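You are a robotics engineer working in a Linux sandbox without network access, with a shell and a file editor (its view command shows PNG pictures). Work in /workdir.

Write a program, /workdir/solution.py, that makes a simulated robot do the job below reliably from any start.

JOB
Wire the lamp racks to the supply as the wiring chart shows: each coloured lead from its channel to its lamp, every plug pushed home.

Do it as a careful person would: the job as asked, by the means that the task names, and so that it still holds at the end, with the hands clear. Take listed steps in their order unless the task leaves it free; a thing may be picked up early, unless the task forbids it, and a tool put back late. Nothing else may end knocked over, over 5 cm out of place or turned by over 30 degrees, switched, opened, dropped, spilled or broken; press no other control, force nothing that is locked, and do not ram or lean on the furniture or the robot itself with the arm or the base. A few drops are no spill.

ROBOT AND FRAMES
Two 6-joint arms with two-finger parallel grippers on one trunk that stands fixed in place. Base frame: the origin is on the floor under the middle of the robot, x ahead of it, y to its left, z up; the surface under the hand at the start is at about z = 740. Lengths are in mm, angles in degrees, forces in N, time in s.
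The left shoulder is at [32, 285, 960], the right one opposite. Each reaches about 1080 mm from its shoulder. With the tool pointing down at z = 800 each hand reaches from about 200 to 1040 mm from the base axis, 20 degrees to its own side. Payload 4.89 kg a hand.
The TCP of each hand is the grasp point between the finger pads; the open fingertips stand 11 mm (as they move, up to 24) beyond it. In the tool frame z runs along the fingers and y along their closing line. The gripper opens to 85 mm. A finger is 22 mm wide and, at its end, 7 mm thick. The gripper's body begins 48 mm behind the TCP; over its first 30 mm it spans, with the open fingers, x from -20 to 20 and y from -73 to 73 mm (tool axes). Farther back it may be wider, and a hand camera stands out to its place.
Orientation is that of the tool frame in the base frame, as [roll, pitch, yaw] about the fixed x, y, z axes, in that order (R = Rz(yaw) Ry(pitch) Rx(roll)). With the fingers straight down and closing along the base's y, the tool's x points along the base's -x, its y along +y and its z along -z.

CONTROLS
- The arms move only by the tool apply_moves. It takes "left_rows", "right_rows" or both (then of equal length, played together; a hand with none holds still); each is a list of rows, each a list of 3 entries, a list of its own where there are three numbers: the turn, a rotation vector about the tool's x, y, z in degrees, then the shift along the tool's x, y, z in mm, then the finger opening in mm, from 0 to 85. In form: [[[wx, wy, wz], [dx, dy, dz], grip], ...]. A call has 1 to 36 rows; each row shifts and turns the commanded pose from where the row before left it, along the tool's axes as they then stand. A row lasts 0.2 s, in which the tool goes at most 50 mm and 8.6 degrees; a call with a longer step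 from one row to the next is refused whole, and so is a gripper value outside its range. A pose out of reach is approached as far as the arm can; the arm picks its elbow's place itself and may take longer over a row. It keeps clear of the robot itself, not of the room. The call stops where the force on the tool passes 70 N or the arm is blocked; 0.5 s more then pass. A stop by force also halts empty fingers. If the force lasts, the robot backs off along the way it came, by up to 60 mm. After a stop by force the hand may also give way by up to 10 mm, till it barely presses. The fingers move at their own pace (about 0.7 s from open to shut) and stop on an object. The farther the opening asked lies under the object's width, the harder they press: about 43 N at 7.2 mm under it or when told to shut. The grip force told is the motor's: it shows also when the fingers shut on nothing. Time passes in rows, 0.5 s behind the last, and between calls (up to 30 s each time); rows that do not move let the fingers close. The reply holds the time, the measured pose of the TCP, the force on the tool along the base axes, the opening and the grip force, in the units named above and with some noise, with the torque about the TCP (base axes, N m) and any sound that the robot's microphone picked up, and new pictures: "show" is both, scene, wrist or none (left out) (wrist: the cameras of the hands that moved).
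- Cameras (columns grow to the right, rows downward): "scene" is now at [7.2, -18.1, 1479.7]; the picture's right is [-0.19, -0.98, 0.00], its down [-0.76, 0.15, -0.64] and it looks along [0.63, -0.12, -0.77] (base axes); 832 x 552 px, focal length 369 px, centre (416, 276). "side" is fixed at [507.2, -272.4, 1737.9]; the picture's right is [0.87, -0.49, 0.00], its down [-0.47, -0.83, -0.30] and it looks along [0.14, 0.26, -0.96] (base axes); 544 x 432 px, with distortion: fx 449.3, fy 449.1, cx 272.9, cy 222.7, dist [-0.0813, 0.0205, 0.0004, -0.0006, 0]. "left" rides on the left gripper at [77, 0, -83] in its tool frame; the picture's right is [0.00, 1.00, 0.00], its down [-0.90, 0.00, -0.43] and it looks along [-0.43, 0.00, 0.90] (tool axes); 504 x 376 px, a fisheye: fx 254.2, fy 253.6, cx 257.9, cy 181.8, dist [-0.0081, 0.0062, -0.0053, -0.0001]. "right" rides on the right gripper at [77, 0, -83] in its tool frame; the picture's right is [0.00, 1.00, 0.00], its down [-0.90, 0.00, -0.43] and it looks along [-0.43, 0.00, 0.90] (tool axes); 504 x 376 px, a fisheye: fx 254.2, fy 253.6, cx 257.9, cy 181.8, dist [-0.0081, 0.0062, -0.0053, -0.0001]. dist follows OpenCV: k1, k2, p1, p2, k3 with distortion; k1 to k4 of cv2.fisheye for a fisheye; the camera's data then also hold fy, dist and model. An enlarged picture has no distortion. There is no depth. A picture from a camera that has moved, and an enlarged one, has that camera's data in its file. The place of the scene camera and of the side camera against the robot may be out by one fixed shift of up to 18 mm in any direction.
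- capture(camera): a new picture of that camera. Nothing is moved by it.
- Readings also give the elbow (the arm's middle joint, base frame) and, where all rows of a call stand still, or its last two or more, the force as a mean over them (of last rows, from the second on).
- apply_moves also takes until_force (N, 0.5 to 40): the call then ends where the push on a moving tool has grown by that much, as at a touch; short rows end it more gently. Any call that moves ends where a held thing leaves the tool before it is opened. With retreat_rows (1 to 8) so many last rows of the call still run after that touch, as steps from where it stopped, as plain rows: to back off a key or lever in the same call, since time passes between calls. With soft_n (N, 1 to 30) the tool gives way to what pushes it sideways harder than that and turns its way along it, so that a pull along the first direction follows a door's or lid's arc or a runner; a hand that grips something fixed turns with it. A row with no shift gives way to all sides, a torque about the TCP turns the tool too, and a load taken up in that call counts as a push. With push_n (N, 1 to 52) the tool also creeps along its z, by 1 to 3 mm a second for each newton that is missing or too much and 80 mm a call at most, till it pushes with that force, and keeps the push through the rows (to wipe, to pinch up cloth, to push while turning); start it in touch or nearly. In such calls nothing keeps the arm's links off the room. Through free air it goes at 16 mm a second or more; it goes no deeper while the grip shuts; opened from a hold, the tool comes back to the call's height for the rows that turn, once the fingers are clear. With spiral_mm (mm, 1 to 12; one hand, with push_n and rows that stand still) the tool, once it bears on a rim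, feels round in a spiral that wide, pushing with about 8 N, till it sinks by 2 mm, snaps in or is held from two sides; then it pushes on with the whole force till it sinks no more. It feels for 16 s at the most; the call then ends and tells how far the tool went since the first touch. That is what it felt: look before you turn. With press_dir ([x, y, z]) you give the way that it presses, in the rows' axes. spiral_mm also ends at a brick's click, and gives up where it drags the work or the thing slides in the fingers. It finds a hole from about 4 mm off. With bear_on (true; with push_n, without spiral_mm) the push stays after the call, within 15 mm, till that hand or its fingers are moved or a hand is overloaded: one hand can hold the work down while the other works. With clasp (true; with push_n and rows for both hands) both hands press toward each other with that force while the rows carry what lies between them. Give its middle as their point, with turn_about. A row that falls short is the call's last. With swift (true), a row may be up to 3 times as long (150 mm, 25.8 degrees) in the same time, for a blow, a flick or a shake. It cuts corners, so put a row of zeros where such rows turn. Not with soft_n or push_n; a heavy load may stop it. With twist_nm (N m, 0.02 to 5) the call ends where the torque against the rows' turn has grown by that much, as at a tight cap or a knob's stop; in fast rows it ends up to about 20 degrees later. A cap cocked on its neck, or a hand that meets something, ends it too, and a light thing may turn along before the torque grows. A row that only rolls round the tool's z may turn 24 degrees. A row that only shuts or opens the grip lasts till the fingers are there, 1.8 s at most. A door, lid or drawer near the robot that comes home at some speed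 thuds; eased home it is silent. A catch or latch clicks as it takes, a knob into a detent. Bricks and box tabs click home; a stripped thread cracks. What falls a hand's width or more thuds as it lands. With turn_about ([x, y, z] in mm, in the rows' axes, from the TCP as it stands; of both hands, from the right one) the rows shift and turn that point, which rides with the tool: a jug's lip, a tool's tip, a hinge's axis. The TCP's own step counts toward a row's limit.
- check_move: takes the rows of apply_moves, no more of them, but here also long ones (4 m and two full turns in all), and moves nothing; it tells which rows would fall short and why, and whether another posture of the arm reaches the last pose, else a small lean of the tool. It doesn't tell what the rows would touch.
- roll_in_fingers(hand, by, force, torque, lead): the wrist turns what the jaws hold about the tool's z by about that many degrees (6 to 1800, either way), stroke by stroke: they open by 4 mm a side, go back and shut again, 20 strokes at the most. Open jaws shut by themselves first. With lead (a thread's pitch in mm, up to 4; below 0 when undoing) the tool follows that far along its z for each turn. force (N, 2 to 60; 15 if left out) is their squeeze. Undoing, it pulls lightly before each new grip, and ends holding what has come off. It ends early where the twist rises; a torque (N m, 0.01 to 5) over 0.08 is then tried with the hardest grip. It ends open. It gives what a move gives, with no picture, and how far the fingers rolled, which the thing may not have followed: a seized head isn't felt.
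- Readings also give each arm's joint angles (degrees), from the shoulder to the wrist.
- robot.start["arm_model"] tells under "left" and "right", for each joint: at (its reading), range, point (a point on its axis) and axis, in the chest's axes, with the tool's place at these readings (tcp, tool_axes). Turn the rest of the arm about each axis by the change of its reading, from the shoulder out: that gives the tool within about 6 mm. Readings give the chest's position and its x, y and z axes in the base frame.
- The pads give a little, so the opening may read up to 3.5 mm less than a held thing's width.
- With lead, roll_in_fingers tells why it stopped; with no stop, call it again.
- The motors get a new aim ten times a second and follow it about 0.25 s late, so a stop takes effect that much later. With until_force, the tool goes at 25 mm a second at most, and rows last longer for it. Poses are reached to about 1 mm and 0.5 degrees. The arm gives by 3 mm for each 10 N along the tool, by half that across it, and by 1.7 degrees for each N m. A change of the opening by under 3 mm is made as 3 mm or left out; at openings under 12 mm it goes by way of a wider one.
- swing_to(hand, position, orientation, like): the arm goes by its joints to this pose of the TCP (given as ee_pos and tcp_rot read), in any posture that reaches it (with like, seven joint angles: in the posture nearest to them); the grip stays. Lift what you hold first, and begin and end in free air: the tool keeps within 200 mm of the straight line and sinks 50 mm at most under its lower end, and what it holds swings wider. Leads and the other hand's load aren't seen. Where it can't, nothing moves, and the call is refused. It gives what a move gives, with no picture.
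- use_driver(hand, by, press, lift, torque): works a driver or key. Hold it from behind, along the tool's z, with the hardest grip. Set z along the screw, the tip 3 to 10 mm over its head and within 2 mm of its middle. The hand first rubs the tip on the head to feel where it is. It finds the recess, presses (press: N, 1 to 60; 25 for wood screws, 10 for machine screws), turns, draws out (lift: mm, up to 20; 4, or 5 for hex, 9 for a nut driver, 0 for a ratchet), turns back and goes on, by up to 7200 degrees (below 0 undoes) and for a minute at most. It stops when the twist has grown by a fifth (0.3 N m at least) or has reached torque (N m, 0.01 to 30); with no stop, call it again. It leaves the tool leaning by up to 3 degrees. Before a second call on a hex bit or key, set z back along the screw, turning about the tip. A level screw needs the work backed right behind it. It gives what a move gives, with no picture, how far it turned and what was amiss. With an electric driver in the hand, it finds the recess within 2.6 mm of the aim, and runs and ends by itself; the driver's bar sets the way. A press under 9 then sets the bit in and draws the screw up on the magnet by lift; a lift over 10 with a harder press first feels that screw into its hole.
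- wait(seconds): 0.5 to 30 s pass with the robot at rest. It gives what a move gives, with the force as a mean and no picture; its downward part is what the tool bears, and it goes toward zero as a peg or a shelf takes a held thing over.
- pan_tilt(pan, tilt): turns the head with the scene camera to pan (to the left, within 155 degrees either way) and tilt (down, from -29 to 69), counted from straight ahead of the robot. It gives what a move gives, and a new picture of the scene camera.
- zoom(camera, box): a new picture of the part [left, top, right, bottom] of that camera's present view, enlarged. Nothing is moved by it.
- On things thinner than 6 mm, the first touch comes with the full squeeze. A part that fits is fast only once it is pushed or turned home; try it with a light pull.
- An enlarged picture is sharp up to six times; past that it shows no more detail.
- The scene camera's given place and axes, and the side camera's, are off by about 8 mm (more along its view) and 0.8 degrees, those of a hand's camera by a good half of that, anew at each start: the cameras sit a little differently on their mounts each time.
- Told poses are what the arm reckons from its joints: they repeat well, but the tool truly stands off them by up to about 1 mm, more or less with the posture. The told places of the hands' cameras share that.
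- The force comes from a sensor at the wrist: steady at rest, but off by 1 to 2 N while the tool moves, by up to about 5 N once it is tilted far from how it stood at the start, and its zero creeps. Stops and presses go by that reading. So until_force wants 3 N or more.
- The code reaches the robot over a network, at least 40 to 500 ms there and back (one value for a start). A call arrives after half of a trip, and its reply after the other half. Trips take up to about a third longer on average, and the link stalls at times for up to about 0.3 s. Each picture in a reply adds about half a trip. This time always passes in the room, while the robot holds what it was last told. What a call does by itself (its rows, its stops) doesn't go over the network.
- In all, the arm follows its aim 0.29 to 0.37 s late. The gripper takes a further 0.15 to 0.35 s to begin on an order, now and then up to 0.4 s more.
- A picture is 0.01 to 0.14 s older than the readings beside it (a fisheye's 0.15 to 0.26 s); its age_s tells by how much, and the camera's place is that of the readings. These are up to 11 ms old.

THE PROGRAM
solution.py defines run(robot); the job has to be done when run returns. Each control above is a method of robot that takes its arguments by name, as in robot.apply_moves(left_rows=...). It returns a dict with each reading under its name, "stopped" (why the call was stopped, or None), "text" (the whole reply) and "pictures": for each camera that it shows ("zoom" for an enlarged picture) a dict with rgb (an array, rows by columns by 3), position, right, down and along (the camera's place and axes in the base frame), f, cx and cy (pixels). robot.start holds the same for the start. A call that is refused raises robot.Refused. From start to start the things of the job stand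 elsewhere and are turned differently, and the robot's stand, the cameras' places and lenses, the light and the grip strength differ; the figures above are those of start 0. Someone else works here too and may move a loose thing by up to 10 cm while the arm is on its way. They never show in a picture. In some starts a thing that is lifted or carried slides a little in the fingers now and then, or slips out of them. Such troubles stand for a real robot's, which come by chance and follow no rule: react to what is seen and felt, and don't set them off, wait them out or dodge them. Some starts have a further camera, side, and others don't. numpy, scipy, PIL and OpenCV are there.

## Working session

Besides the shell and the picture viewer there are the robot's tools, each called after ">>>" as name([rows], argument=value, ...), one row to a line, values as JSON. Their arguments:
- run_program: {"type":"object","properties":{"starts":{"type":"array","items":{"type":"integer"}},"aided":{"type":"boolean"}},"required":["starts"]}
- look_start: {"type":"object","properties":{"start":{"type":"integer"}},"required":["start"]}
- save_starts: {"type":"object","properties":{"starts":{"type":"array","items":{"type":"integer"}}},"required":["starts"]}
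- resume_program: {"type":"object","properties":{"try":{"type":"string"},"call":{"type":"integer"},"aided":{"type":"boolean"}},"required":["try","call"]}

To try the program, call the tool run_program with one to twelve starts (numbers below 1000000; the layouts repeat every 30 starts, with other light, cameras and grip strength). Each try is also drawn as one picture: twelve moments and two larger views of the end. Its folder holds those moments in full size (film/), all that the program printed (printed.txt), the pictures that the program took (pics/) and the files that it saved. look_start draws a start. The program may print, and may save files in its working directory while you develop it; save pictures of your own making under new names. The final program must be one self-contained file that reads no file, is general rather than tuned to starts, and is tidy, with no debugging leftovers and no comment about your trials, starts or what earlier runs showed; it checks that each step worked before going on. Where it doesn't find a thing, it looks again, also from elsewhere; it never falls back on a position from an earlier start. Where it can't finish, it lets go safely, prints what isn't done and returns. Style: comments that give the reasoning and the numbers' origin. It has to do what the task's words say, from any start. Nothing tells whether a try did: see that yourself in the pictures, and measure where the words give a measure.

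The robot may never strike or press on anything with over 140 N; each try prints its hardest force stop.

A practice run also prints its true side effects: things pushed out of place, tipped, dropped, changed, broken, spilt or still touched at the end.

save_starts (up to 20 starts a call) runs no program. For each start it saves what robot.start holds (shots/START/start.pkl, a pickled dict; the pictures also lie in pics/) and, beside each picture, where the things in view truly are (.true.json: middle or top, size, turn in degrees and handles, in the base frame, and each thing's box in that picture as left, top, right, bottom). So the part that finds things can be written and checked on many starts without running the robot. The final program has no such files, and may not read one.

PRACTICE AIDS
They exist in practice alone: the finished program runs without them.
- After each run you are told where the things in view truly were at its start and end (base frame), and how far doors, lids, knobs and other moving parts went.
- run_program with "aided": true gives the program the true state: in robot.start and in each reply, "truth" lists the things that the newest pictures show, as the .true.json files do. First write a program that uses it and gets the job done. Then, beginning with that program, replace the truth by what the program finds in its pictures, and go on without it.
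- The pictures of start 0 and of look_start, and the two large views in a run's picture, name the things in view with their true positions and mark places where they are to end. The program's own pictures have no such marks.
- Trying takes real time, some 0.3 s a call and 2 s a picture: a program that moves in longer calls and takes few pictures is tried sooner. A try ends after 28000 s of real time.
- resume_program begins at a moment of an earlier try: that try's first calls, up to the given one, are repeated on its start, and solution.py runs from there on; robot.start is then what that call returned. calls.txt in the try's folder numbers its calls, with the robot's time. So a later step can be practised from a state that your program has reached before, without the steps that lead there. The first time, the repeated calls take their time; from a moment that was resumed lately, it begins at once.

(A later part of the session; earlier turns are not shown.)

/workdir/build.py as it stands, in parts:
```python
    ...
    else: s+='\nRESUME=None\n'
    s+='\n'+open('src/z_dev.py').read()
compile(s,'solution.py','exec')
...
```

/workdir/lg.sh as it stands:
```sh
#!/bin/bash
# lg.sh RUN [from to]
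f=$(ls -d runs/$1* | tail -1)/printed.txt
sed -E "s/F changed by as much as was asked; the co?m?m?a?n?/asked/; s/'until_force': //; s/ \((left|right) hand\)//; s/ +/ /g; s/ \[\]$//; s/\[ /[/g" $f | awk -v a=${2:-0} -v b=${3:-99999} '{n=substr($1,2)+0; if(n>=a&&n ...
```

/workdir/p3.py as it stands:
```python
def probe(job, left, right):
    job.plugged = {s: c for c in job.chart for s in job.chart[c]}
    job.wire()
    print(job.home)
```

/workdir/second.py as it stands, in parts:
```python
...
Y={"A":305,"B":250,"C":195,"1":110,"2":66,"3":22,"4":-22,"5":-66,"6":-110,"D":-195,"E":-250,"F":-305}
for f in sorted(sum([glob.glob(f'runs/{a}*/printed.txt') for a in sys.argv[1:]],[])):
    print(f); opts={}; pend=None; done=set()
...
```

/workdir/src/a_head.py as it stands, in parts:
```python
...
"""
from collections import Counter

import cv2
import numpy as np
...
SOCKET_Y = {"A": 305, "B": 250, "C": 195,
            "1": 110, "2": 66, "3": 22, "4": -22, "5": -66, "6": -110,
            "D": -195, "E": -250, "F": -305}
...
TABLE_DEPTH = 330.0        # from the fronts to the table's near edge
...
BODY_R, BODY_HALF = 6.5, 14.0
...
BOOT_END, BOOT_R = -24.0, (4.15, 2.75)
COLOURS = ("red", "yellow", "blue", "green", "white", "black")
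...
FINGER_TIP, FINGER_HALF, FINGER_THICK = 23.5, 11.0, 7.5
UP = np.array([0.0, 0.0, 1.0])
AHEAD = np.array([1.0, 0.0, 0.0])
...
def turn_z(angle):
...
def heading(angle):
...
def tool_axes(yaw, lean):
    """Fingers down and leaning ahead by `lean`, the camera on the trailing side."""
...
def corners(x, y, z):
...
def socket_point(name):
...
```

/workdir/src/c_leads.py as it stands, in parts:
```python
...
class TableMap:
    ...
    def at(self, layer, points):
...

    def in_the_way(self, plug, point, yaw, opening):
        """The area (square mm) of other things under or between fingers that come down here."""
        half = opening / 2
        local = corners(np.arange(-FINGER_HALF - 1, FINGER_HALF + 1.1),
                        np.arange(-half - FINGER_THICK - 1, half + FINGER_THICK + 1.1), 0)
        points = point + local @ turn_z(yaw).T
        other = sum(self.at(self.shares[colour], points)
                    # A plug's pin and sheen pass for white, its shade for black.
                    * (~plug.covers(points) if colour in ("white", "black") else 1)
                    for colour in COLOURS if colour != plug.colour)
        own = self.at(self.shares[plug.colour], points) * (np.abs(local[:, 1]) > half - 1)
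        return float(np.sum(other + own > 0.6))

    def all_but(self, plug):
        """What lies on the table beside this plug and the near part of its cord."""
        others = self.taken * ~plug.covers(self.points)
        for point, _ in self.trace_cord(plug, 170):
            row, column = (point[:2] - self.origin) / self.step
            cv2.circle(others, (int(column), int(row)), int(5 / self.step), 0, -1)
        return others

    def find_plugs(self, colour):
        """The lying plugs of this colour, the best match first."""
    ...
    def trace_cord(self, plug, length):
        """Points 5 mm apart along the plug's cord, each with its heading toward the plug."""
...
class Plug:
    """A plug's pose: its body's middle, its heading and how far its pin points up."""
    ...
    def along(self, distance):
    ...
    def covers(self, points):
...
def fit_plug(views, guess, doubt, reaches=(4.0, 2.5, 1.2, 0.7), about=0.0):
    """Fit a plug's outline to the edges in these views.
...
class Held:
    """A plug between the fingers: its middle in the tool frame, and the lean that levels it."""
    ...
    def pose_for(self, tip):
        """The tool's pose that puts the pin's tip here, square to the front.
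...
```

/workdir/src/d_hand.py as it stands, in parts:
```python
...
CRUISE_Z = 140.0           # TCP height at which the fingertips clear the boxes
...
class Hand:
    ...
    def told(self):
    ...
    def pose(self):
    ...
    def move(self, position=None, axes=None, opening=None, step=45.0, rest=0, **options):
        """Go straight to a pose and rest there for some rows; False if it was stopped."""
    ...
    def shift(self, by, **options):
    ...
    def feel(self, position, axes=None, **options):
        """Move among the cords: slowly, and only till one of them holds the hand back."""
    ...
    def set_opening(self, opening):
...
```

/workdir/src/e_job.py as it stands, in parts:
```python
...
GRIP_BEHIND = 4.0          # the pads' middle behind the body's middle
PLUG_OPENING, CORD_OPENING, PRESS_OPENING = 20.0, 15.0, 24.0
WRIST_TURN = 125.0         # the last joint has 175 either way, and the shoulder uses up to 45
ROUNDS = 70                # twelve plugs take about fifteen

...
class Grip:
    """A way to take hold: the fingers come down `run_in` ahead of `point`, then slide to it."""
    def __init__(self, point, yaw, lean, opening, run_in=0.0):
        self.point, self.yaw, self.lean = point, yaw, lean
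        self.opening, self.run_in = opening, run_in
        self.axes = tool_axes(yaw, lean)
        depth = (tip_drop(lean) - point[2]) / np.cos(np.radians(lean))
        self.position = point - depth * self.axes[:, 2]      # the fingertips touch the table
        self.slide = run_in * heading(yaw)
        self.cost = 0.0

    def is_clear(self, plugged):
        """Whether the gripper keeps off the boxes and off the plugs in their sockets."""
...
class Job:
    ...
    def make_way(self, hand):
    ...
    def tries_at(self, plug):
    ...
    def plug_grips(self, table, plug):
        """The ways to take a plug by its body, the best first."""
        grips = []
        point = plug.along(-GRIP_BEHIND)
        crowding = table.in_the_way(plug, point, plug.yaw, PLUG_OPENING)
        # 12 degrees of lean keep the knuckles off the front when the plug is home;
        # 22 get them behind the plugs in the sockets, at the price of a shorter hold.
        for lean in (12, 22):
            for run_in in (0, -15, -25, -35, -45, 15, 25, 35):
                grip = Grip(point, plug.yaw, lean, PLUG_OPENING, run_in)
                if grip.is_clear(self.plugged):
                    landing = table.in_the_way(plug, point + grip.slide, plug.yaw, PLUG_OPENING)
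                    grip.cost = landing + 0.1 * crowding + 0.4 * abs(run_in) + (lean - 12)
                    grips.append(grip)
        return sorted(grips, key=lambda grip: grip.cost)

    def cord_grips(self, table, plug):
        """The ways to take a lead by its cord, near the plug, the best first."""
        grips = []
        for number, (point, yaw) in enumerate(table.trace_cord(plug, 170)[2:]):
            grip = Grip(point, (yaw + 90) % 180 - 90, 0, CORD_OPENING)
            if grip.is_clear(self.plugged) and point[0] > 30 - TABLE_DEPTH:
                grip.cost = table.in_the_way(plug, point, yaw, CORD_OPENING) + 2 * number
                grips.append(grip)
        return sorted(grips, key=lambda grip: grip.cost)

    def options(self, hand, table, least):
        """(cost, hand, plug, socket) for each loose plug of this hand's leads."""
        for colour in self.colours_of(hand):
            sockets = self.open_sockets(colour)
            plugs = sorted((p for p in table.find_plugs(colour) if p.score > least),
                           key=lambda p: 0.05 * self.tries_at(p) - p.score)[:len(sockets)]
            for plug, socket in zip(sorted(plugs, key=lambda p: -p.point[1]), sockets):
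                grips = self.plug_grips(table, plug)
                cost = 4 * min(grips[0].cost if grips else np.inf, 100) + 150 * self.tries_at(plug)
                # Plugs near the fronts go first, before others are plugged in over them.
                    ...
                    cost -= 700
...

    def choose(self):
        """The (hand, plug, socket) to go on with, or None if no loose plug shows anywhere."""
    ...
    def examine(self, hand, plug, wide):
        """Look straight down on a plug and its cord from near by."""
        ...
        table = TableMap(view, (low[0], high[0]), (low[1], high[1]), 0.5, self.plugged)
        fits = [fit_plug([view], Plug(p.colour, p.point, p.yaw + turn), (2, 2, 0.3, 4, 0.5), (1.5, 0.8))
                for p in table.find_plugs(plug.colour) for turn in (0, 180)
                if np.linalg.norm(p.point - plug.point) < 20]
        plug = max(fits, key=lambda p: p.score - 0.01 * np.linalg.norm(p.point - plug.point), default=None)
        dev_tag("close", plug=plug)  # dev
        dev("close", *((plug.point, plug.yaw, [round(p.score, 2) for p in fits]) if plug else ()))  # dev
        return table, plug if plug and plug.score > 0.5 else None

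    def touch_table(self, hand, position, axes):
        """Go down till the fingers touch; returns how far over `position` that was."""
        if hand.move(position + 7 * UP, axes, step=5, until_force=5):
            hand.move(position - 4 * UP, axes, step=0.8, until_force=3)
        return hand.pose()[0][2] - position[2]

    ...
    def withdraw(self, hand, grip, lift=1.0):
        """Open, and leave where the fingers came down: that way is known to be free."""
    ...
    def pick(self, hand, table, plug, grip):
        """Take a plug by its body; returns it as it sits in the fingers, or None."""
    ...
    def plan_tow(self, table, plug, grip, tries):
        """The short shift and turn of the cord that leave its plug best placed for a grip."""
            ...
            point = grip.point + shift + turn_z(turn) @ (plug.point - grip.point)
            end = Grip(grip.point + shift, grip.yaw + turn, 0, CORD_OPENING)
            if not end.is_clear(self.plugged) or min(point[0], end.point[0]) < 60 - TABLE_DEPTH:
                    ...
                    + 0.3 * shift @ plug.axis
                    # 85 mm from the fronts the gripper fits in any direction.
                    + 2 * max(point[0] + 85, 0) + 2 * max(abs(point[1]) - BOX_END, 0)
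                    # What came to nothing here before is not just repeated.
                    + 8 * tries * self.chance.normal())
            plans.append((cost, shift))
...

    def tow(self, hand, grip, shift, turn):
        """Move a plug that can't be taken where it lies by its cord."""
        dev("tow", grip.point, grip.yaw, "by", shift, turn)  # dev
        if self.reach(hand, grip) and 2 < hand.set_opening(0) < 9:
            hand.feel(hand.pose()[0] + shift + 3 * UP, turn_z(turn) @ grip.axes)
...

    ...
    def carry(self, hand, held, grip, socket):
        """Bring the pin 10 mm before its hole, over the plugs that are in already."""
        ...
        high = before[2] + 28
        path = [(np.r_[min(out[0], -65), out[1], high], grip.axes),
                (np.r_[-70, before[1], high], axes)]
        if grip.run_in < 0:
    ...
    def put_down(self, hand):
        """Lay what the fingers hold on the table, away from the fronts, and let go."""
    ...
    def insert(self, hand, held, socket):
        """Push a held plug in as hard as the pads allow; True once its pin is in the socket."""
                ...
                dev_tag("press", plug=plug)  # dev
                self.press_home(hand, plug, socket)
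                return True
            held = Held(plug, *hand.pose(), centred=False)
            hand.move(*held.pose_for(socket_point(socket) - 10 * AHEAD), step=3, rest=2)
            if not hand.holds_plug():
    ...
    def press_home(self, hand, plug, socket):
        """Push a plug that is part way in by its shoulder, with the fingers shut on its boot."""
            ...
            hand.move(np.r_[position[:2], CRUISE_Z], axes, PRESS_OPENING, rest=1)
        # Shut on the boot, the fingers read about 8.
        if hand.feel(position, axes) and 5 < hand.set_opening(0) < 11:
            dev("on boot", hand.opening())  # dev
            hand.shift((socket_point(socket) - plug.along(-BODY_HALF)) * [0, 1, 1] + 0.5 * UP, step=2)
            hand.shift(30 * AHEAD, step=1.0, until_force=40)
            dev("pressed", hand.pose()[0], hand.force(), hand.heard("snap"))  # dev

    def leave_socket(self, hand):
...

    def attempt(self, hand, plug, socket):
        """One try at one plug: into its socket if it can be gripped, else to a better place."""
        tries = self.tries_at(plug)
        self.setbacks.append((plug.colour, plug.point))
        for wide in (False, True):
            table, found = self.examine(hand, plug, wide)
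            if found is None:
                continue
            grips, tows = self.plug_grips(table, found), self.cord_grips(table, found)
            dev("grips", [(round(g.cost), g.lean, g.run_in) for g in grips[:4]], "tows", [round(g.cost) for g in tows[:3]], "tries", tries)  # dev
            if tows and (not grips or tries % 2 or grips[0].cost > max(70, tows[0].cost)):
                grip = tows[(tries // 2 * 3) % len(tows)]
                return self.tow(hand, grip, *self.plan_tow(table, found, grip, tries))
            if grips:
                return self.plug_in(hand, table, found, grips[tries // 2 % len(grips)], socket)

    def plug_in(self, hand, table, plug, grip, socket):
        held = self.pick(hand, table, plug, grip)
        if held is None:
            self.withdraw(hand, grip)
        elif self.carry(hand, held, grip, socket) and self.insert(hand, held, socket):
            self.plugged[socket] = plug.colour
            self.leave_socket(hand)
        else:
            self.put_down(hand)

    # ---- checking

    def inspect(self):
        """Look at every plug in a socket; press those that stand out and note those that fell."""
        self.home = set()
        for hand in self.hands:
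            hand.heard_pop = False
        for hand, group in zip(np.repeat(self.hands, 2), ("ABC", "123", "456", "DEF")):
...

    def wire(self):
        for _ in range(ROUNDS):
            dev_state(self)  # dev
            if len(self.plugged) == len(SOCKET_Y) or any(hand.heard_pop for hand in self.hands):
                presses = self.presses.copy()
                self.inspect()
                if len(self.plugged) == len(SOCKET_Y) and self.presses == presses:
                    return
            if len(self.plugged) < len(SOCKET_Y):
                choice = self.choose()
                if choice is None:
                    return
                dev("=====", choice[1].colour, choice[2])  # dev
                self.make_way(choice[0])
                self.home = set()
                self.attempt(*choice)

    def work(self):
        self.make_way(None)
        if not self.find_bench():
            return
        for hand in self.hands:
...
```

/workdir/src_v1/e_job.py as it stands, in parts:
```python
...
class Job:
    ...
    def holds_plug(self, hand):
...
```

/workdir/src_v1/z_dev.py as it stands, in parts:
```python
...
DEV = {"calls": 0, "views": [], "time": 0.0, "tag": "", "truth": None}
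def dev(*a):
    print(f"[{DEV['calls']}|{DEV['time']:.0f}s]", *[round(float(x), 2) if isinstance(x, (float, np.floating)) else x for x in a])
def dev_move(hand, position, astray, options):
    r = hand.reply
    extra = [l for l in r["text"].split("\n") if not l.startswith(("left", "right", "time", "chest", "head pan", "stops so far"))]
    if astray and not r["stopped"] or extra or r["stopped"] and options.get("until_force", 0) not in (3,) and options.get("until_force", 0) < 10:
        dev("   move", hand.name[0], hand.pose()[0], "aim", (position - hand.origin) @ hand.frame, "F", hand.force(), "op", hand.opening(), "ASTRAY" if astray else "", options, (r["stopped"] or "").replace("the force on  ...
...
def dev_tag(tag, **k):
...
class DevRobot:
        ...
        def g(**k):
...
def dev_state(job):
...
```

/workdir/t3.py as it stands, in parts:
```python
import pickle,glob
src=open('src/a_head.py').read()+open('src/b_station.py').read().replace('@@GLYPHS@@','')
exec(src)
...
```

View /workdir/v/a.png

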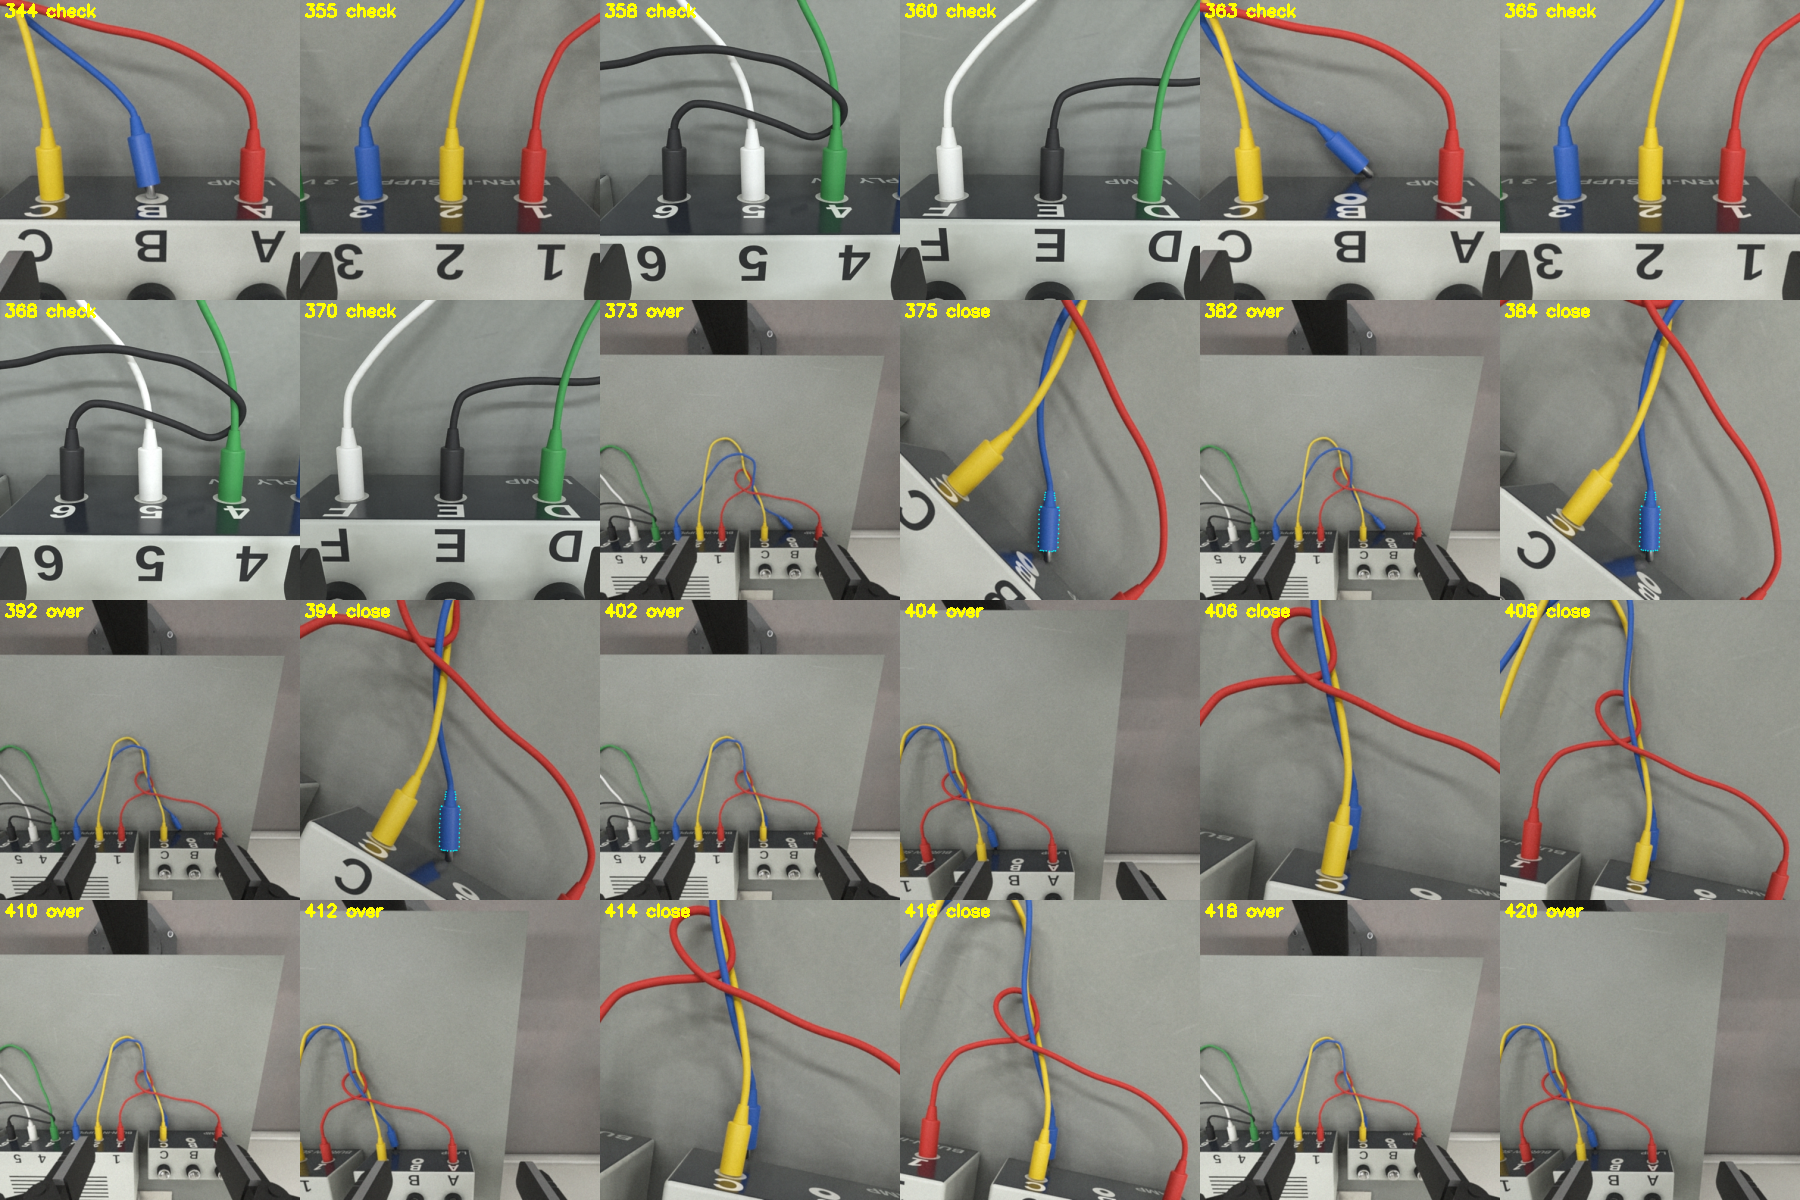

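```bash
cd /workdir && python3 - <<'E'
s=open('src/c_leads.py').read()
old=s[s.index('    def in_the_way('):s.index('    def all_but(')]
new='''    def in_the_way(self, plug, point, yaw, opening):
        """The areas (square mm) of other things under and between fingers that come down here."""
        half = opening / 2
        local = corners(np.arange(-FINGER_HALF - 1, FINGER_HALF + 1.1),
                        np.arange(-half - FINGER_THICK - 1, half + FINGER_THICK + 1.1), 0)
        points = point + local @ turn_z(yaw).T
        other = sum(self.at(self.shares[colour], points)
                    # A plug's pin and sheen pass for white, its shade for black.
                    * (~plug.covers(points) if colour in ("white", "black") else 1)
                    for colour in COLOURS if colour != plug.colour)
        own = self.at(self.shares[plug.colour], points)
        under = np.abs(local[:, 1]) > half - 1
        return float(np.sum((other + own)[under] > 0.6)), float(np.sum(other[~under] > 0.6))

'''
s=s.replace(old,new)
open('src/c_leads.py','w').write(s)

s=open('src/e_job.py').read()
s=s.replace("ROUNDS = 70                # twelve plugs take about fifteen","PATIENCE = 14              # tries in a row that bring no further plug in")
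s=s.replace("crowding = table.in_the_way(plug, point, plug.yaw, PLUG_OPENING)","crowding = sum(table.in_the_way(plug, point, plug.yaw, PLUG_OPENING))")
s=s.replace("landing = table.in_the_way(plug, point + grip.slide, plug.yaw, PLUG_OPENING)","landing = sum(table.in_the_way(plug, point + grip.slide, plug.yaw, PLUG_OPENING))")
old=s[s.index('    def cord_grips('):s.index('    def options(')]
new='''    def cord_grips(self, table, plug):
        """The ways to take a lead by its boot or cord, the best first."""
        grips = []
        spots = [(plug.along(BOOT_END), plug.yaw)] + table.trace_cord(plug, 170)[1::2]
        for number, (point, yaw) in enumerate(spots):
            yaw = (yaw + 90) % 180 - 90
            # Near the fronts the wide gripper only fits if it is turned and leans toward them.
            for skew, lean, room in product((0, np.clip(-yaw, -30, 30)), (0, 22), (0, 12)):
                opening = CORD_OPENING + room + 2 * FINGER_HALF * abs(np.tan(np.radians(skew)))
                grip = Grip(point * [1, 1, 0] + 3 * UP, yaw + skew, lean, opening)
                if grip.is_clear(self.plugged) and point[0] > 30 - TABLE_DEPTH:
                    under, grip.bycatch = table.in_the_way(plug, point, grip.yaw, opening)
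                    grip.cost = under + 0.3 * (grip.bycatch + abs(skew) + lean + room) + 4 * number
                    grips.append(grip)
        return sorted(grips, key=lambda grip: grip.cost)

'''
s=s.replace(old,new)
s=s.replace("        self.cost = 0.0\n","        self.cost = 0.0\n        self.bycatch = 0.0                     # the area of other cords between the jaws\n")
old=s[s.index('        fits = [fit_plug([view], Plug(p.colour'):s.index('    def touch_table(')]
new='''        fits = [fit_plug([view], Plug(p.colour, p.point, p.yaw + turn), (2, 2, 0.3, 4, 0.5), (1.5, 0.8))
                for p in table.find_plugs(plug.colour) for turn in (0, 180)
                if np.linalg.norm(p.point - plug.point) < 20]
        found = max((p for p in fits if p.score > 0.5), default=None,
                    key=lambda p: p.score - 0.01 * np.linalg.norm(p.point - plug.point))
        # A plug that showed well from the side may be covered from straight above.
        if found is None and plug.score > 0.8 and table.at(table.taken, plug.along([-9, 0, 9])).min() > 0.5:
            found = plug
        dev_tag("close", plug=found)  # dev
        dev("close", *((found.point, found.yaw, [round(p.score, 2) for p in fits]) if found else ()))  # dev
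        return table, found

'''
s=s.replace(old,new)
s=s.replace("end = Grip(grip.point + shift, grip.yaw + turn, 0, CORD_OPENING)","end = Grip(grip.point + shift, grip.yaw + turn, grip.lean, CORD_OPENING)")
s=s.replace('''                    # 85 mm from the fronts''','''                    # A plugged-in cord that is caught as well only gives sideways.
                    + (grip.bycatch > 25) * abs(shift @ heading(grip.yaw))
                    # 85 mm from the fronts''')
s=s.replace("2 < hand.set_opening(0) < 9:","hand.set_opening(0) > 1.5:")
s=s.replace('dev("tow", grip.point, grip.yaw, "by", shift, turn)','dev("tow", grip.point, grip.yaw, grip.lean, grip.opening, grip.bycatch, "by", shift, turn)')
old=s[s.index('    def attempt('):s.index('    def plug_in(')]
new='''    def attempt(self, hand, plug, socket):
        """One try at one plug: into its socket if it can be gripped, else to a better place."""
        tries = self.tries_at(plug)
        self.setbacks.append((plug.colour, plug.point))

        def best(grips):
            # What came to nothing here before is not just repeated.
            return min(grips, key=lambda grip: grip.cost + 6 * tries * self.chance.normal())

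        for wide in (False, True):
            table, found = self.examine(hand, plug, wide)
            if found is None:
                continue
            grips, tows = self.plug_grips(table, found), self.cord_grips(table, found)
            dev("grips", [(round(g.cost), g.lean, g.run_in) for g in grips[:4]], "tows", [round(g.cost) for g in tows[:3]], "tries", tries)  # dev
            if tows and (not grips or tries % 2 or grips[0].cost > max(70, tows[0].cost)):
                grip = best(tows)
                return self.tow(hand, grip, *self.plan_tow(table, found, grip, tries))
            if grips:
                return self.plug_in(hand, table, found, best(grips), socket)

'''
s=s.replace(old,new)
s=s.replace('''                    # What came to nothing here before is not just repeated.
                    + 8 * tries''','''                    + 8 * tries''')
s=s.replace('''                    self.press_home(hand, plug, socket)
                    self.leave_socket(hand)

''','''                    if 3.5 < gap < np.inf:
                        self.plug_anew(hand, plug, socket)
                    else:
                        self.press_home(hand, plug, socket)
                        self.leave_socket(hand)

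''')
s=s.replace('''    def inspect(self):''','''    def plug_anew(self, hand, plug, socket):
        """A plug that hangs by the tip of its pin falls at a touch of its cord: take its body."""
        axes = tool_axes(0, np.clip(12 + plug.pitch, 12, 25))
        position = plug.along(-GRIP_BEHIND) - axes @ [0, 0, FINGER_TIP - 6]
        hand.move(np.r_[position[:2], CRUISE_Z], axes, PRESS_OPENING + 2, rest=1)
        if hand.feel(position, axes):
            hand.set_opening(0)
        if not hand.holds_plug():
            return self.leave_socket(hand)
        held = Held(plug, *hand.pose())
        del self.plugged[socket]
        hand.feel(*held.pose_for(socket_point(socket) - 10 * AHEAD), rest=2)
        self.seat(hand, held, socket)

    def inspect(self):''')
old=s[s.index('    def plug_in('):s.index('    # ---- checking')]
new='''    def plug_in(self, hand, table, plug, grip, socket):
        held = self.pick(hand, table, plug, grip)
        if held is None:
            self.withdraw(hand, grip)
        elif self.carry(hand, held, grip, socket):
            self.seat(hand, held, socket)
        else:
            self.put_down(hand)

    def seat(self, hand, held, socket):
        if self.insert(hand, held, socket):
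            self.plugged[socket] = held.colour
            self.leave_socket(hand)
        else:
            self.put_down(hand)

'''
s=s.replace(old,new)
s=s.replace('''        # Shut on the boot, the fingers read about 8.
        if hand.feel(position, axes) and 5 < hand.set_opening(0) < 11:
            dev("on boot", hand.opening())  # dev
            hand.shift((socket_point(socket) - plug.along(-BODY_HALF)) * [0, 1, 1] + 0.5 * UP, step=2)
            hand.shift(30 * AHEAD, step=1.0, until_force=40)
''','''        # Shut on the boot, the fingers read about 8.
        if hand.feel(position, axes) and 5 < hand.set_opening(0) < 11:
            dev("on boot", hand.opening())  # dev
            if hand.shift((socket_point(socket) - plug.along(-BODY_HALF)) * [0, 1, 1] + 0.5 * UP, step=2):
                hand.shift(30 * AHEAD, step=1.0, until_force=40)
''')
s=s.replace("path = [(np.r_[min(out[0], -65), out[1], high], grip.axes),\n                (np.r_[-70, before[1], high], axes)]","path = [(np.r_[min(out[0], -75), out[1], high], grip.axes),\n                (np.r_[-80, before[1], high], axes)]")
old=s[s.index('    def wire('):s.index('    def work(')]
new='''    def wire(self):
        most, fruitless = 0, 0
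        while fruitless < PATIENCE:
            dev_state(self)  # dev
            fruitless = 0 if len(self.plugged) > most else fruitless + 1
            most = max(most, len(self.plugged))
            if len(self.plugged) == len(SOCKET_Y) or any(hand.heard_pop for hand in self.hands):
                presses = self.presses.copy()
                self.inspect()
                if len(self.plugged) == len(SOCKET_Y) and self.presses == presses:
                    return
            if len(self.plugged) < len(SOCKET_Y):
                choice = self.choose()
                if choice is None:
                    return
                dev("=====", choice[1].colour, choice[2])  # dev
                self.make_way(choice[0])
                self.home = set()
                self.attempt(*choice)

'''
s=s.replace(old,new)
open('src/e_job.py','w').write(s)
s=open('src/a_head.py').read()
s=s.replace("from collections import Counter\n","from collections import Counter\nfrom itertools import product\n")
open('src/a_head.py','w').write(s)
E
python3 build.py probe 011_start15 341 p3.py
```

```text
1374 lines
```

>>> resume_program(try="011_start15", call=341)

```text
start 15: the program ran to its end; ended at 772 s after 29 calls; force stops 0; side effects: none; picture: runs/017_start15/film.png
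truly, at the start (base frame, mm): red lead middle [388.0, 173.0, 746.0]; red plug middle [501.0, 140.0, 747.0], turned -112.0 degrees; red plug middle [470.0, 96.0, 746.0], turned -121.0 degrees; yellow lead middle [420.0, 190.0, 744.0]; yellow plug middle [514.0, 256.0, 746.0], turned -70.0 degrees; yellow plug middle [536.0, 204.0, 746.0], turned -68.0 degrees; blue lead middle [487.0, -110.0, 743.0]; blue plug middle [587.0, -44.0, 746.0], turned -69.0 degrees; blue plug middle [598.0, -102.0, 746.0], turned -68.0 degrees; green lead middle [412.0, -184.0, 744.0]; green plug middle [519.0, -213.0, 746.0], turned -118.0 degrees; green plug middle [501.0, -262.0, 746.0], turned -119.0 degrees; white lead middle [395.0, -112.0, 745.0]; white plug middle [519.0, -119.0, 747.0], turned -100.0 degrees; white plug middle [489.0, -154.0, 747.0], turned -95.0 degrees; black lead middle [311.0, -299.0, 741.0]
truly, at the end (base frame, mm): red lead middle [540.0, 117.0, 782.0]; red plug middle [615.0, 234.0, 788.0], turned 93.0 degrees; red plug middle [616.0, 40.0, 788.0], turned 90.0 degrees; yellow lead middle [511.0, 59.0, 773.0]; yellow plug middle [615.0, 125.0, 789.0], turned -90.0 degrees; yellow plug middle [615.0, -4.0, 788.0], turned -91.0 degrees; blue lead middle [525.0, 64.0, 778.0]; blue plug middle [616.0, 180.0, 787.0], turned -89.0 degrees; blue plug middle [615.0, -49.0, 788.0], turned -88.0 degrees; green lead middle [514.0, -177.0, 765.0]; green plug middle [616.0, -92.0, 788.0], turned -90.0 degrees; green plug middle [616.0, -265.0, 788.0], turned -90.0 degrees; white lead middle [523.0, -255.0, 767.0]; white plug middle [616.0, -137.0, 787.0], turned -89.0 degrees; white plug middle [616.0, -375.0, 788.0], turned -91.0 degrees; black lead middle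 [572.0, -185.0, 786.0]
[343|707s]    move l [  0.6 254.7 137.7] aim [ -0.3 253.9 140. ] F [-0.7 -0.3  0. ] op 85.3 ASTRAY {}  []
[344|707s] check A 0.42 2 2 1.0 hole 0.55
[344|707s] check B 7.48 12 10 1.0 hole 0.48
[347|716s]    move l [-32.3 245.3  59.8] aim [-31.4 244.8  59.5] F [-2.7  0.4  1.4] op 13.0  {}  ['heard: pop']
[349|718s] before [-4.6  0.  19. ] moved [-2.3 -0.5 -0.3] -0.0 2.43 0.79 hole [ 0.  -0.2 -0.5] 0.91
[351|725s]    move l [-19.6 250.3  65.7] aim [-11.8 250.4  66.4] F [-0.7  0.2  0.6] op 13.0 ASTRAY {'until_force': 18.759999999999998} st 20 (left hand): F changed by as much as was asked; the co ['heard: snap']
[351|725s] pushed 18.76 [12.8 -0.1 -0.6] [-0.7  0.2  0.6] True
[353|735s]    move l [-72.3 250.8 241. ] aim [-70.  250.1 240. ] F [ 0.6 -0.1  0. ] op 19.4 ASTRAY {'until_force': 5}  []
[353|735s] check C 0.45 0 1 1.0 hole 0.09
[355|738s] check 1 0.3 0 2 1.0 hole 0.52
[355|738s] check 2 0.99 -1 1 1.0 hole 0.09
[355|738s] check 3 1.42 2 2 1.0 hole 0.49
[357|746s]    move r [ -6.5 -62.8 141. ] aim [ -5.1 -64.  140. ] F [-0.4  0.1 -0.3] op 85.3 ASTRAY {}  []
[358|746s] check 4 -0.17 0 2 1.0 hole 0.53
[358|746s] check 5 0.39 1 2 1.0 hole -0.08
[358|746s] check 6 0.31 -3 1 1.0 hole 0.48
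[360|750s] check D 0.62 -1 3 1.0 hole 0.55
[360|750s] check E 0.83 -1 2 1.0 hole 0.47
[360|750s] check F 0.05 -1 0 0.89 hole 0.17
[363|756s] check A 0.12 3 1 1.0 hole 0.55
[363|756s] check B -0.08 0 3 1.0 hole 0.44
[363|756s] check C 0.1 0 0 1.0 hole 0.05
[365|760s] check 1 0.34 0 1 1.0 hole 0.52
[365|760s] check 2 0.98 -1 1 1.0 hole 0.14
[365|760s] check 3 1.38 2 2 1.0 hole 0.5
[368|768s] check 4 -0.02 0 3 1.0 hole 0.54
[368|768s] check 5 0.51 1 2 1.0 hole -0.05
[368|768s] check 6 0.46 -3 1 1.0 hole 0.48
[370|772s] check D 0.56 -1 3 1.0 hole 0.56
[370|772s] check E 0.76 -1 2 1.0 hole 0.47
[370|772s] check F 1.02 -1 0 1.0 hole 0.13
{'5', 'F', 'C', '6', 'B', 'D', '4', 'E', 'A', '1', '2', '3'}
```

```bash
cd /workdir && python3 - <<'E'
s=open('src/z_dev.py').read()
s=s.replace("for x in a])\ndef dev_move","for x in a], file=LOG, flush=True)\ndef dev_move")
s=s.replace("def dev(*a):","LOG = open('log.txt', 'w')\ndef dev(*a):")
s=s.replace("    if astray and not r[\"stopped\"] or extra","    if astray and np.linalg.norm(hand.told()[0] - position) > 4 and not r[\"stopped\"] or extra")
open('src/z_dev.py','w').write(s)
E
sed -i 's#f=$(ls -d runs/$1\* | tail -1)/printed.txt#d=$(ls -d runs/$1* | tail -1); f=$d/log.txt; [ -f $f ] || f=$d/printed.txt#' lg.sh; sed -i 's/printed.txt/log.txt/' second.py
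cat > sm.py <<'E'
# summary of runs: python3 sm.py 018 019
import sys,glob,re
for d in sorted(sum([glob.glob(f'runs/{a}*') for a in sys.argv[1:]],[])):
    try: L=open(d+'/log.txt').read().splitlines()
    except OSError: continue
    ev=[];cur=None
    for l in L:
        n=l.split('|')[0][1:]
        m=re.search(r'===== (\w+) (\w)',l)
        if m: cur=[f'{m[1][:3]}{m[2]}@{n}:']; ev.append(cur); continue
        if cur is None: continue
        b=l.split('] ',1)[1].strip()
        if b.startswith('tow '): cur.append('T')
        elif b=='close': cur.append('?')
        elif b.startswith('touch') and float(b.split()[1])>2.5: cur.append('h')
        elif b.startswith('touch') and ' run_in 0' not in b: cur.append('r')
        elif b.startswith('down again'): cur.append('a')
        elif b.startswith('grip ') and abs(float(b.split()[1])-13)>=.8: cur.append('g')
        elif b.startswith('pushed'): cur.append('+' if b.endswith('True') else '-')
        elif b.startswith('pressed'): cur.append('P' if b.endswith('True') else 'p')
        elif 'left the tool' in b: cur.append('S')
        elif 'passed its limit' in b: cur.append('!!')
        elif b.startswith('move') and ('7.0}' in b) and ' st ' in b: cur.append('f')
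        elif b.startswith('move') and ('5}' in b) and ' st ' in b and '240.' in b: cur.append('u')
        if 'heard: pop' in b: cur.append('o')
    sq=[float(l.split()[3]) for l in L if l.split()[1:2]==['grip']]
    print(d[5:],L[-1].split()[0],'sq',(min(sq),max(sq)) if sq else'',open(d+'/printed.txt').read().strip()[-80:]); print('   ',' '.join(''.join(e) for e in ev))
E
python3 build.py
```

```text
1369 lines
```

>>> run_program(starts=[4,1,2])

```text
start 4: the program ran to its end; ended at 897 s after 358 calls; force stops 0; side effects: none; picture: runs/018_start4/film.png
truly, at the start (base frame, mm): red lead middle [659.0, 252.0, 744.0]; red plug middle [783.0, 248.0, 746.0], turned -97.0 degrees; red plug middle [751.0, 199.0, 746.0], turned -100.0 degrees; yellow lead middle [665.0, 313.0, 743.0]; yellow plug middle [773.0, 355.0, 746.0], turned -83.0 degrees; yellow plug middle [780.0, 299.0, 746.0], turned -83.0 degrees; blue lead middle [652.0, 137.0, 743.0]; blue plug middle [765.0, 127.0, 746.0], turned -109.0 degrees; blue plug middle [750.0, 74.0, 746.0], turned -111.0 degrees; green lead middle [621.0, -156.0, 743.0]; green plug middle [734.0, -136.0, 746.0], turned -95.0 degrees; green plug middle [730.0, -192.0, 746.0], turned -95.0 degrees; white lead middle [595.0, -34.0, 743.0]; white plug middle [694.0, 25.0, 746.0], turned -74.0 degrees; white plug middle [710.0, -29.0, 746.0], turned -74.0 degrees; black lead middle [649.0, -264.0, 743.0]
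truly, at the end (base frame, mm): red lead middle [717.0, 234.0, 764.0]; red plug middle [816.0, 335.0, 788.0], turned -89.0 degrees; red plug middle [816.0, 140.0, 788.0], turned -90.0 degrees; yellow lead middle [721.0, 181.0, 766.0]; yellow plug middle [816.0, 225.0, 788.0], turned -90.0 degrees; yellow plug middle [816.0, 96.0, 788.0], turned -90.0 degrees; blue lead middle [721.0, 166.0, 769.0]; blue plug middle [816.0, 280.0, 788.0], turned -90.0 degrees; blue plug middle [816.0, 52.0, 788.0], turned -90.0 degrees; green lead middle [717.0, -94.0, 767.0]; green plug middle [816.0, 7.0, 788.0], turned -89.0 degrees; green plug middle [816.0, -165.0, 788.0], turned -90.0 degrees; white lead middle [722.0, -154.0, 775.0]; white plug middle [816.0, -36.0, 788.0], turned -91.0 degrees; white plug middle [816.0, -275.0, 787.0], turned -91.0 degrees; black lead middle [738.0, -127.0, 785.0]
plugged 12 home 12

start 1: the program ran to its end; ended at 983 s after 385 calls; force stops 0; side effects: none; picture: runs/018_start1/film.png
truly, at the start (base frame, mm): red lead middle [601.0, 233.0, 743.0]; red plug middle [702.0, 299.0, 746.0], turned -69.0 degrees; red plug middle [713.0, 235.0, 746.0], turned -73.0 degrees; yellow lead middle [659.0, 298.0, 744.0]; yellow plug middle [777.0, 333.0, 746.0], turned -81.0 degrees; yellow plug middle [763.0, 267.0, 746.0], turned -90.0 degrees; blue lead middle [650.0, 146.0, 743.0]; blue plug middle [759.0, 181.0, 746.0], turned -86.0 degrees; blue plug middle [763.0, 125.0, 746.0], turned -86.0 degrees; green lead middle [673.0, -79.0, 743.0]; green plug middle [789.0, -79.0, 746.0], turned -104.0 degrees; green plug middle [775.0, -133.0, 746.0], turned -104.0 degrees; white lead middle [665.0, 41.0, 743.0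]; white plug middle [778.0, 60.0, 746.0], turned -95.0 degrees; white plug middle [774.0, 4.0, 746.0], turned -95.0 degrees; black lead middle [669.0, -235.0, 743.0]
truly, at the end (base frame, mm): red lead middle [717.0, 285.0, 765.0]; red plug middle [816.0, 385.0, 788.0], turned -90.0 degrees; red plug middle [816.0, 190.0, 788.0], turned -90.0 degrees; yellow lead middle [713.0, 212.0, 761.0]; yellow plug middle [816.0, 275.0, 788.0], turned -90.0 degrees; yellow plug middle [816.0, 146.0, 788.0], turned -90.0 degrees; blue lead middle [722.0, 215.0, 767.0]; blue plug middle [816.0, 330.0, 788.0], turned -90.0 degrees; blue plug middle [816.0, 102.0, 788.0], turned -90.0 degrees; green lead middle [720.0, -43.0, 768.0]; green plug middle [816.0, 58.0, 788.0], turned -90.0 degrees; green plug middle [816.0, -115.0, 787.0], turned -91.0 degrees; white lead middle [724.0, -97.0, 771.0]; white plug middle [816.0, 14.0, 788.0], turned -90.0 degrees; white plug middle [816.0, -225.0, 788.0], turned -90.0 degrees; black lead middle [710.0, -102.0, 764.0]
plugged 12 home 12

start 2: the program ran to its end; ended at 713 s after 287 calls; force stops 0; side effects: none; picture: runs/018_start2/film.png
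truly, at the start (base frame, mm): red lead middle [645.0, 119.0, 745.0]; red plug middle [745.0, 169.0, 746.0], turned -77.0 degrees; red plug middle [764.0, 119.0, 746.0], turned -82.0 degrees; yellow lead middle [690.0, 262.0, 743.0]; yellow plug middle [799.0, 301.0, 746.0], turned -84.0 degrees; yellow plug middle [805.0, 245.0, 746.0], turned -84.0 degrees; blue lead middle [636.0, 70.0, 743.0]; blue plug middle [752.0, 59.0, 746.0], turned -105.0 degrees; blue plug middle [731.0, 7.0, 746.0], turned -110.0 degrees; green lead middle [610.0, -195.0, 743.0]; green plug middle [717.0, -150.0, 747.0], turned -80.0 degrees; green plug middle [725.0, -205.0, 746.0], turned -82.0 degrees; white lead middle [718.0, -141.0, 743.0]; white plug middle [834.0, -134.0, 746.0], turned -101.0 degrees; white plug middle [823.0, -189.0, 746.0], turned -101.0 degrees; black lead middle [656.0, -309.0, 743.0]
truly, at the end (base frame, mm): red lead middle [776.0, 185.0, 775.0]; red plug middle [866.0, 285.0, 788.0], turned 91.0 degrees; red plug middle [866.0, 90.0, 788.0], turned 90.0 degrees; yellow lead middle [759.0, 108.0, 765.0]; yellow plug middle [866.0, 175.0, 788.0], turned -90.0 degrees; yellow plug middle [866.0, 46.0, 788.0], turned -90.0 degrees; blue lead middle [779.0, 113.0, 774.0]; blue plug middle [866.0, 2.0, 788.0], turned 91.0 degrees; blue plug middle [866.0, 230.0, 788.0], turned -89.0 degrees; green lead middle [764.0, -128.0, 765.0]; green plug middle [866.0, -42.0, 788.0], turned -90.0 degrees; green plug middle [866.0, -215.0, 788.0], turned -90.0 degrees; white lead middle [797.0, -195.0, 778.0]; white plug middle [866.0, -86.0, 788.0], turned -90.0 degrees; white plug middle [865.0, -324.0, 788.0], turned -93.0 degrees; black lead middle [760.0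, -199.0, 766.0]
plugged 12 home 12
```

```bash
cd /workdir; python3 sm.py 018; W=150 ./lg.sh 018_start4 | grep -E "stalled|press|boot|pushed| st " | grep -v "{[0-9][0-9]" | head -50
```

```text
018_start1 [384|978s] sq (38.5, 39.4) plugged 12 home 12
    bla6@29:+ blaE@48:+ gre4@71:T whiF@90:+ whi5@109:+ yel2@132:+ yelC@152:+ gre4@174:+ greD@193:T greD@208:T greD@223:T bluB@241:+ blu3@260:T blu3@275:+ red1@298:+ redA@317:r+ greD@339:T greD@354:ra+
018_start2 [286|708s] sq (34.2, 35.2) plugged 12 home 12
    whiF@29:+ whi5@48:+ yel2@71:+ yelC@91:+ gre4@113:r+ greD@133:ra+u bla6@160:+ blaE@179:+ bluB@199:+ blu3@218:r+ redA@239:+ red1@258:r+
018_start4 [357|892s] sq (27.2, 29.1) plugged 12 home 12
    redA@29:+ red1@49:+ yel2@71:-P yelC@100:T yelC@115:T yelC@130:+ bla6@152:+ blaE@171:+ gre4@194:-P greD@222:+uuu whiF@251:+ whi5@270:-P blu3@299:-P bluB@329:r+
[45|96s] pushed 20.16 [13. 0.1 -1.1] [-1.3 0.7 -0.3] True
[64|144s] pushed 20.23 [13.1 0. -0.9] [-1.9 0.8 0. ] True
[87|210s] pushed 20.23 [10.1 -0. -1.8] [-0.3 1.1 -0.8] False
[89|212s] stalled [5.2 0. -0.1] 2.62 0.71
[92|216s] press [5.8 -0.1 -0.2] -0.34 4.16 1.0
[94|221s] on boot 7.7
[96|227s] pressed [-40.2 65.3 62.1] [-5.2 1.3 1.3] True
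[145|355s] pushed 20.16 [13.2 -0.3 -0.8] [-0. 1.5 -1.1] True
[167|414s] pushed 20.16 [13.8 0.2 -1.2] [-0.8 0.5 0.1] True
[186|463s] pushed 20.16 [14. 0.2 -0.8] [-0.5 -0.1 1.8] True
[209|525s] pushed 20.09 [9.7 0.4 -1. ] [-0.3 0.3 -1. ] False
[211|526s] stalled [4.7 0.3 0.1] 1.63 0.76
[214|530s] press [6.7 0.2 -0.2] 0.06 3.27 0.97
[216|535s] on boot 7.7
[218|542s] pressed [-40.9 -21.2 62.4] [-3.9 -2.2 2.2] True
[237|590s] pushed 19.88 [13.4 -0. -0.1] [-1.1 -0.7 -0.6] True
[239|594s] move r [-29.8 -196.2 92.4] aim [-70. -195.7 240. ] F [-1.2 -1.8 -1.3] op 19.9 ASTRAY {5} st 7: asked
[241|598s] move r [-38.1 -209.7 108.3] aim [-70. -209.6 240. ] F [-0.4 -0.8 -2. ] op 19.9 ASTRAY {5} st 6: asked
[243|601s] move r [-39.9 -223.9 114.4] aim [-70. -224.2 240. ] F [-1. 0.6 -3.3] op 19.9 ASTRAY {5} st 4: asked
[266|666s] pushed 20.58 [14.4 0.4 -0.5] [0.7 0.1 -1.1] True
[285|714s] pushed 20.16 [8.6 0.1 -0.1] [0.5 0.2 -1.3] False
[287|715s] stalled [5.2 0.3 0.2] -0.52 0.74
[290|720s] press [6.7 0.1 -0.1] 0.03 1.45 0.95
[292|725s] on boot 7.7
[294|731s] pressed [-40.6 -65.6 61.8] [-4.2 -1.5 2.4] True
[314|782s] pushed 20.02 [10.1 -0.3 -0.7] [-0.3 1. -1. ] False
[316|784s] stalled [6.2 -0. -0.7] -1.04 0.74
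[319|788s] press [6.8 0.1 -0.8] -0.08 -0.43 1.0
[321|793s] on boot 7.7
[323|800s] pressed [-40.1 21.2 61.3] [-3.5 1.4 0.5] True
[346|863s] pushed 19.18 [13.8 -0.1 -1.1] [-1. 1.2 -0.8] True
```

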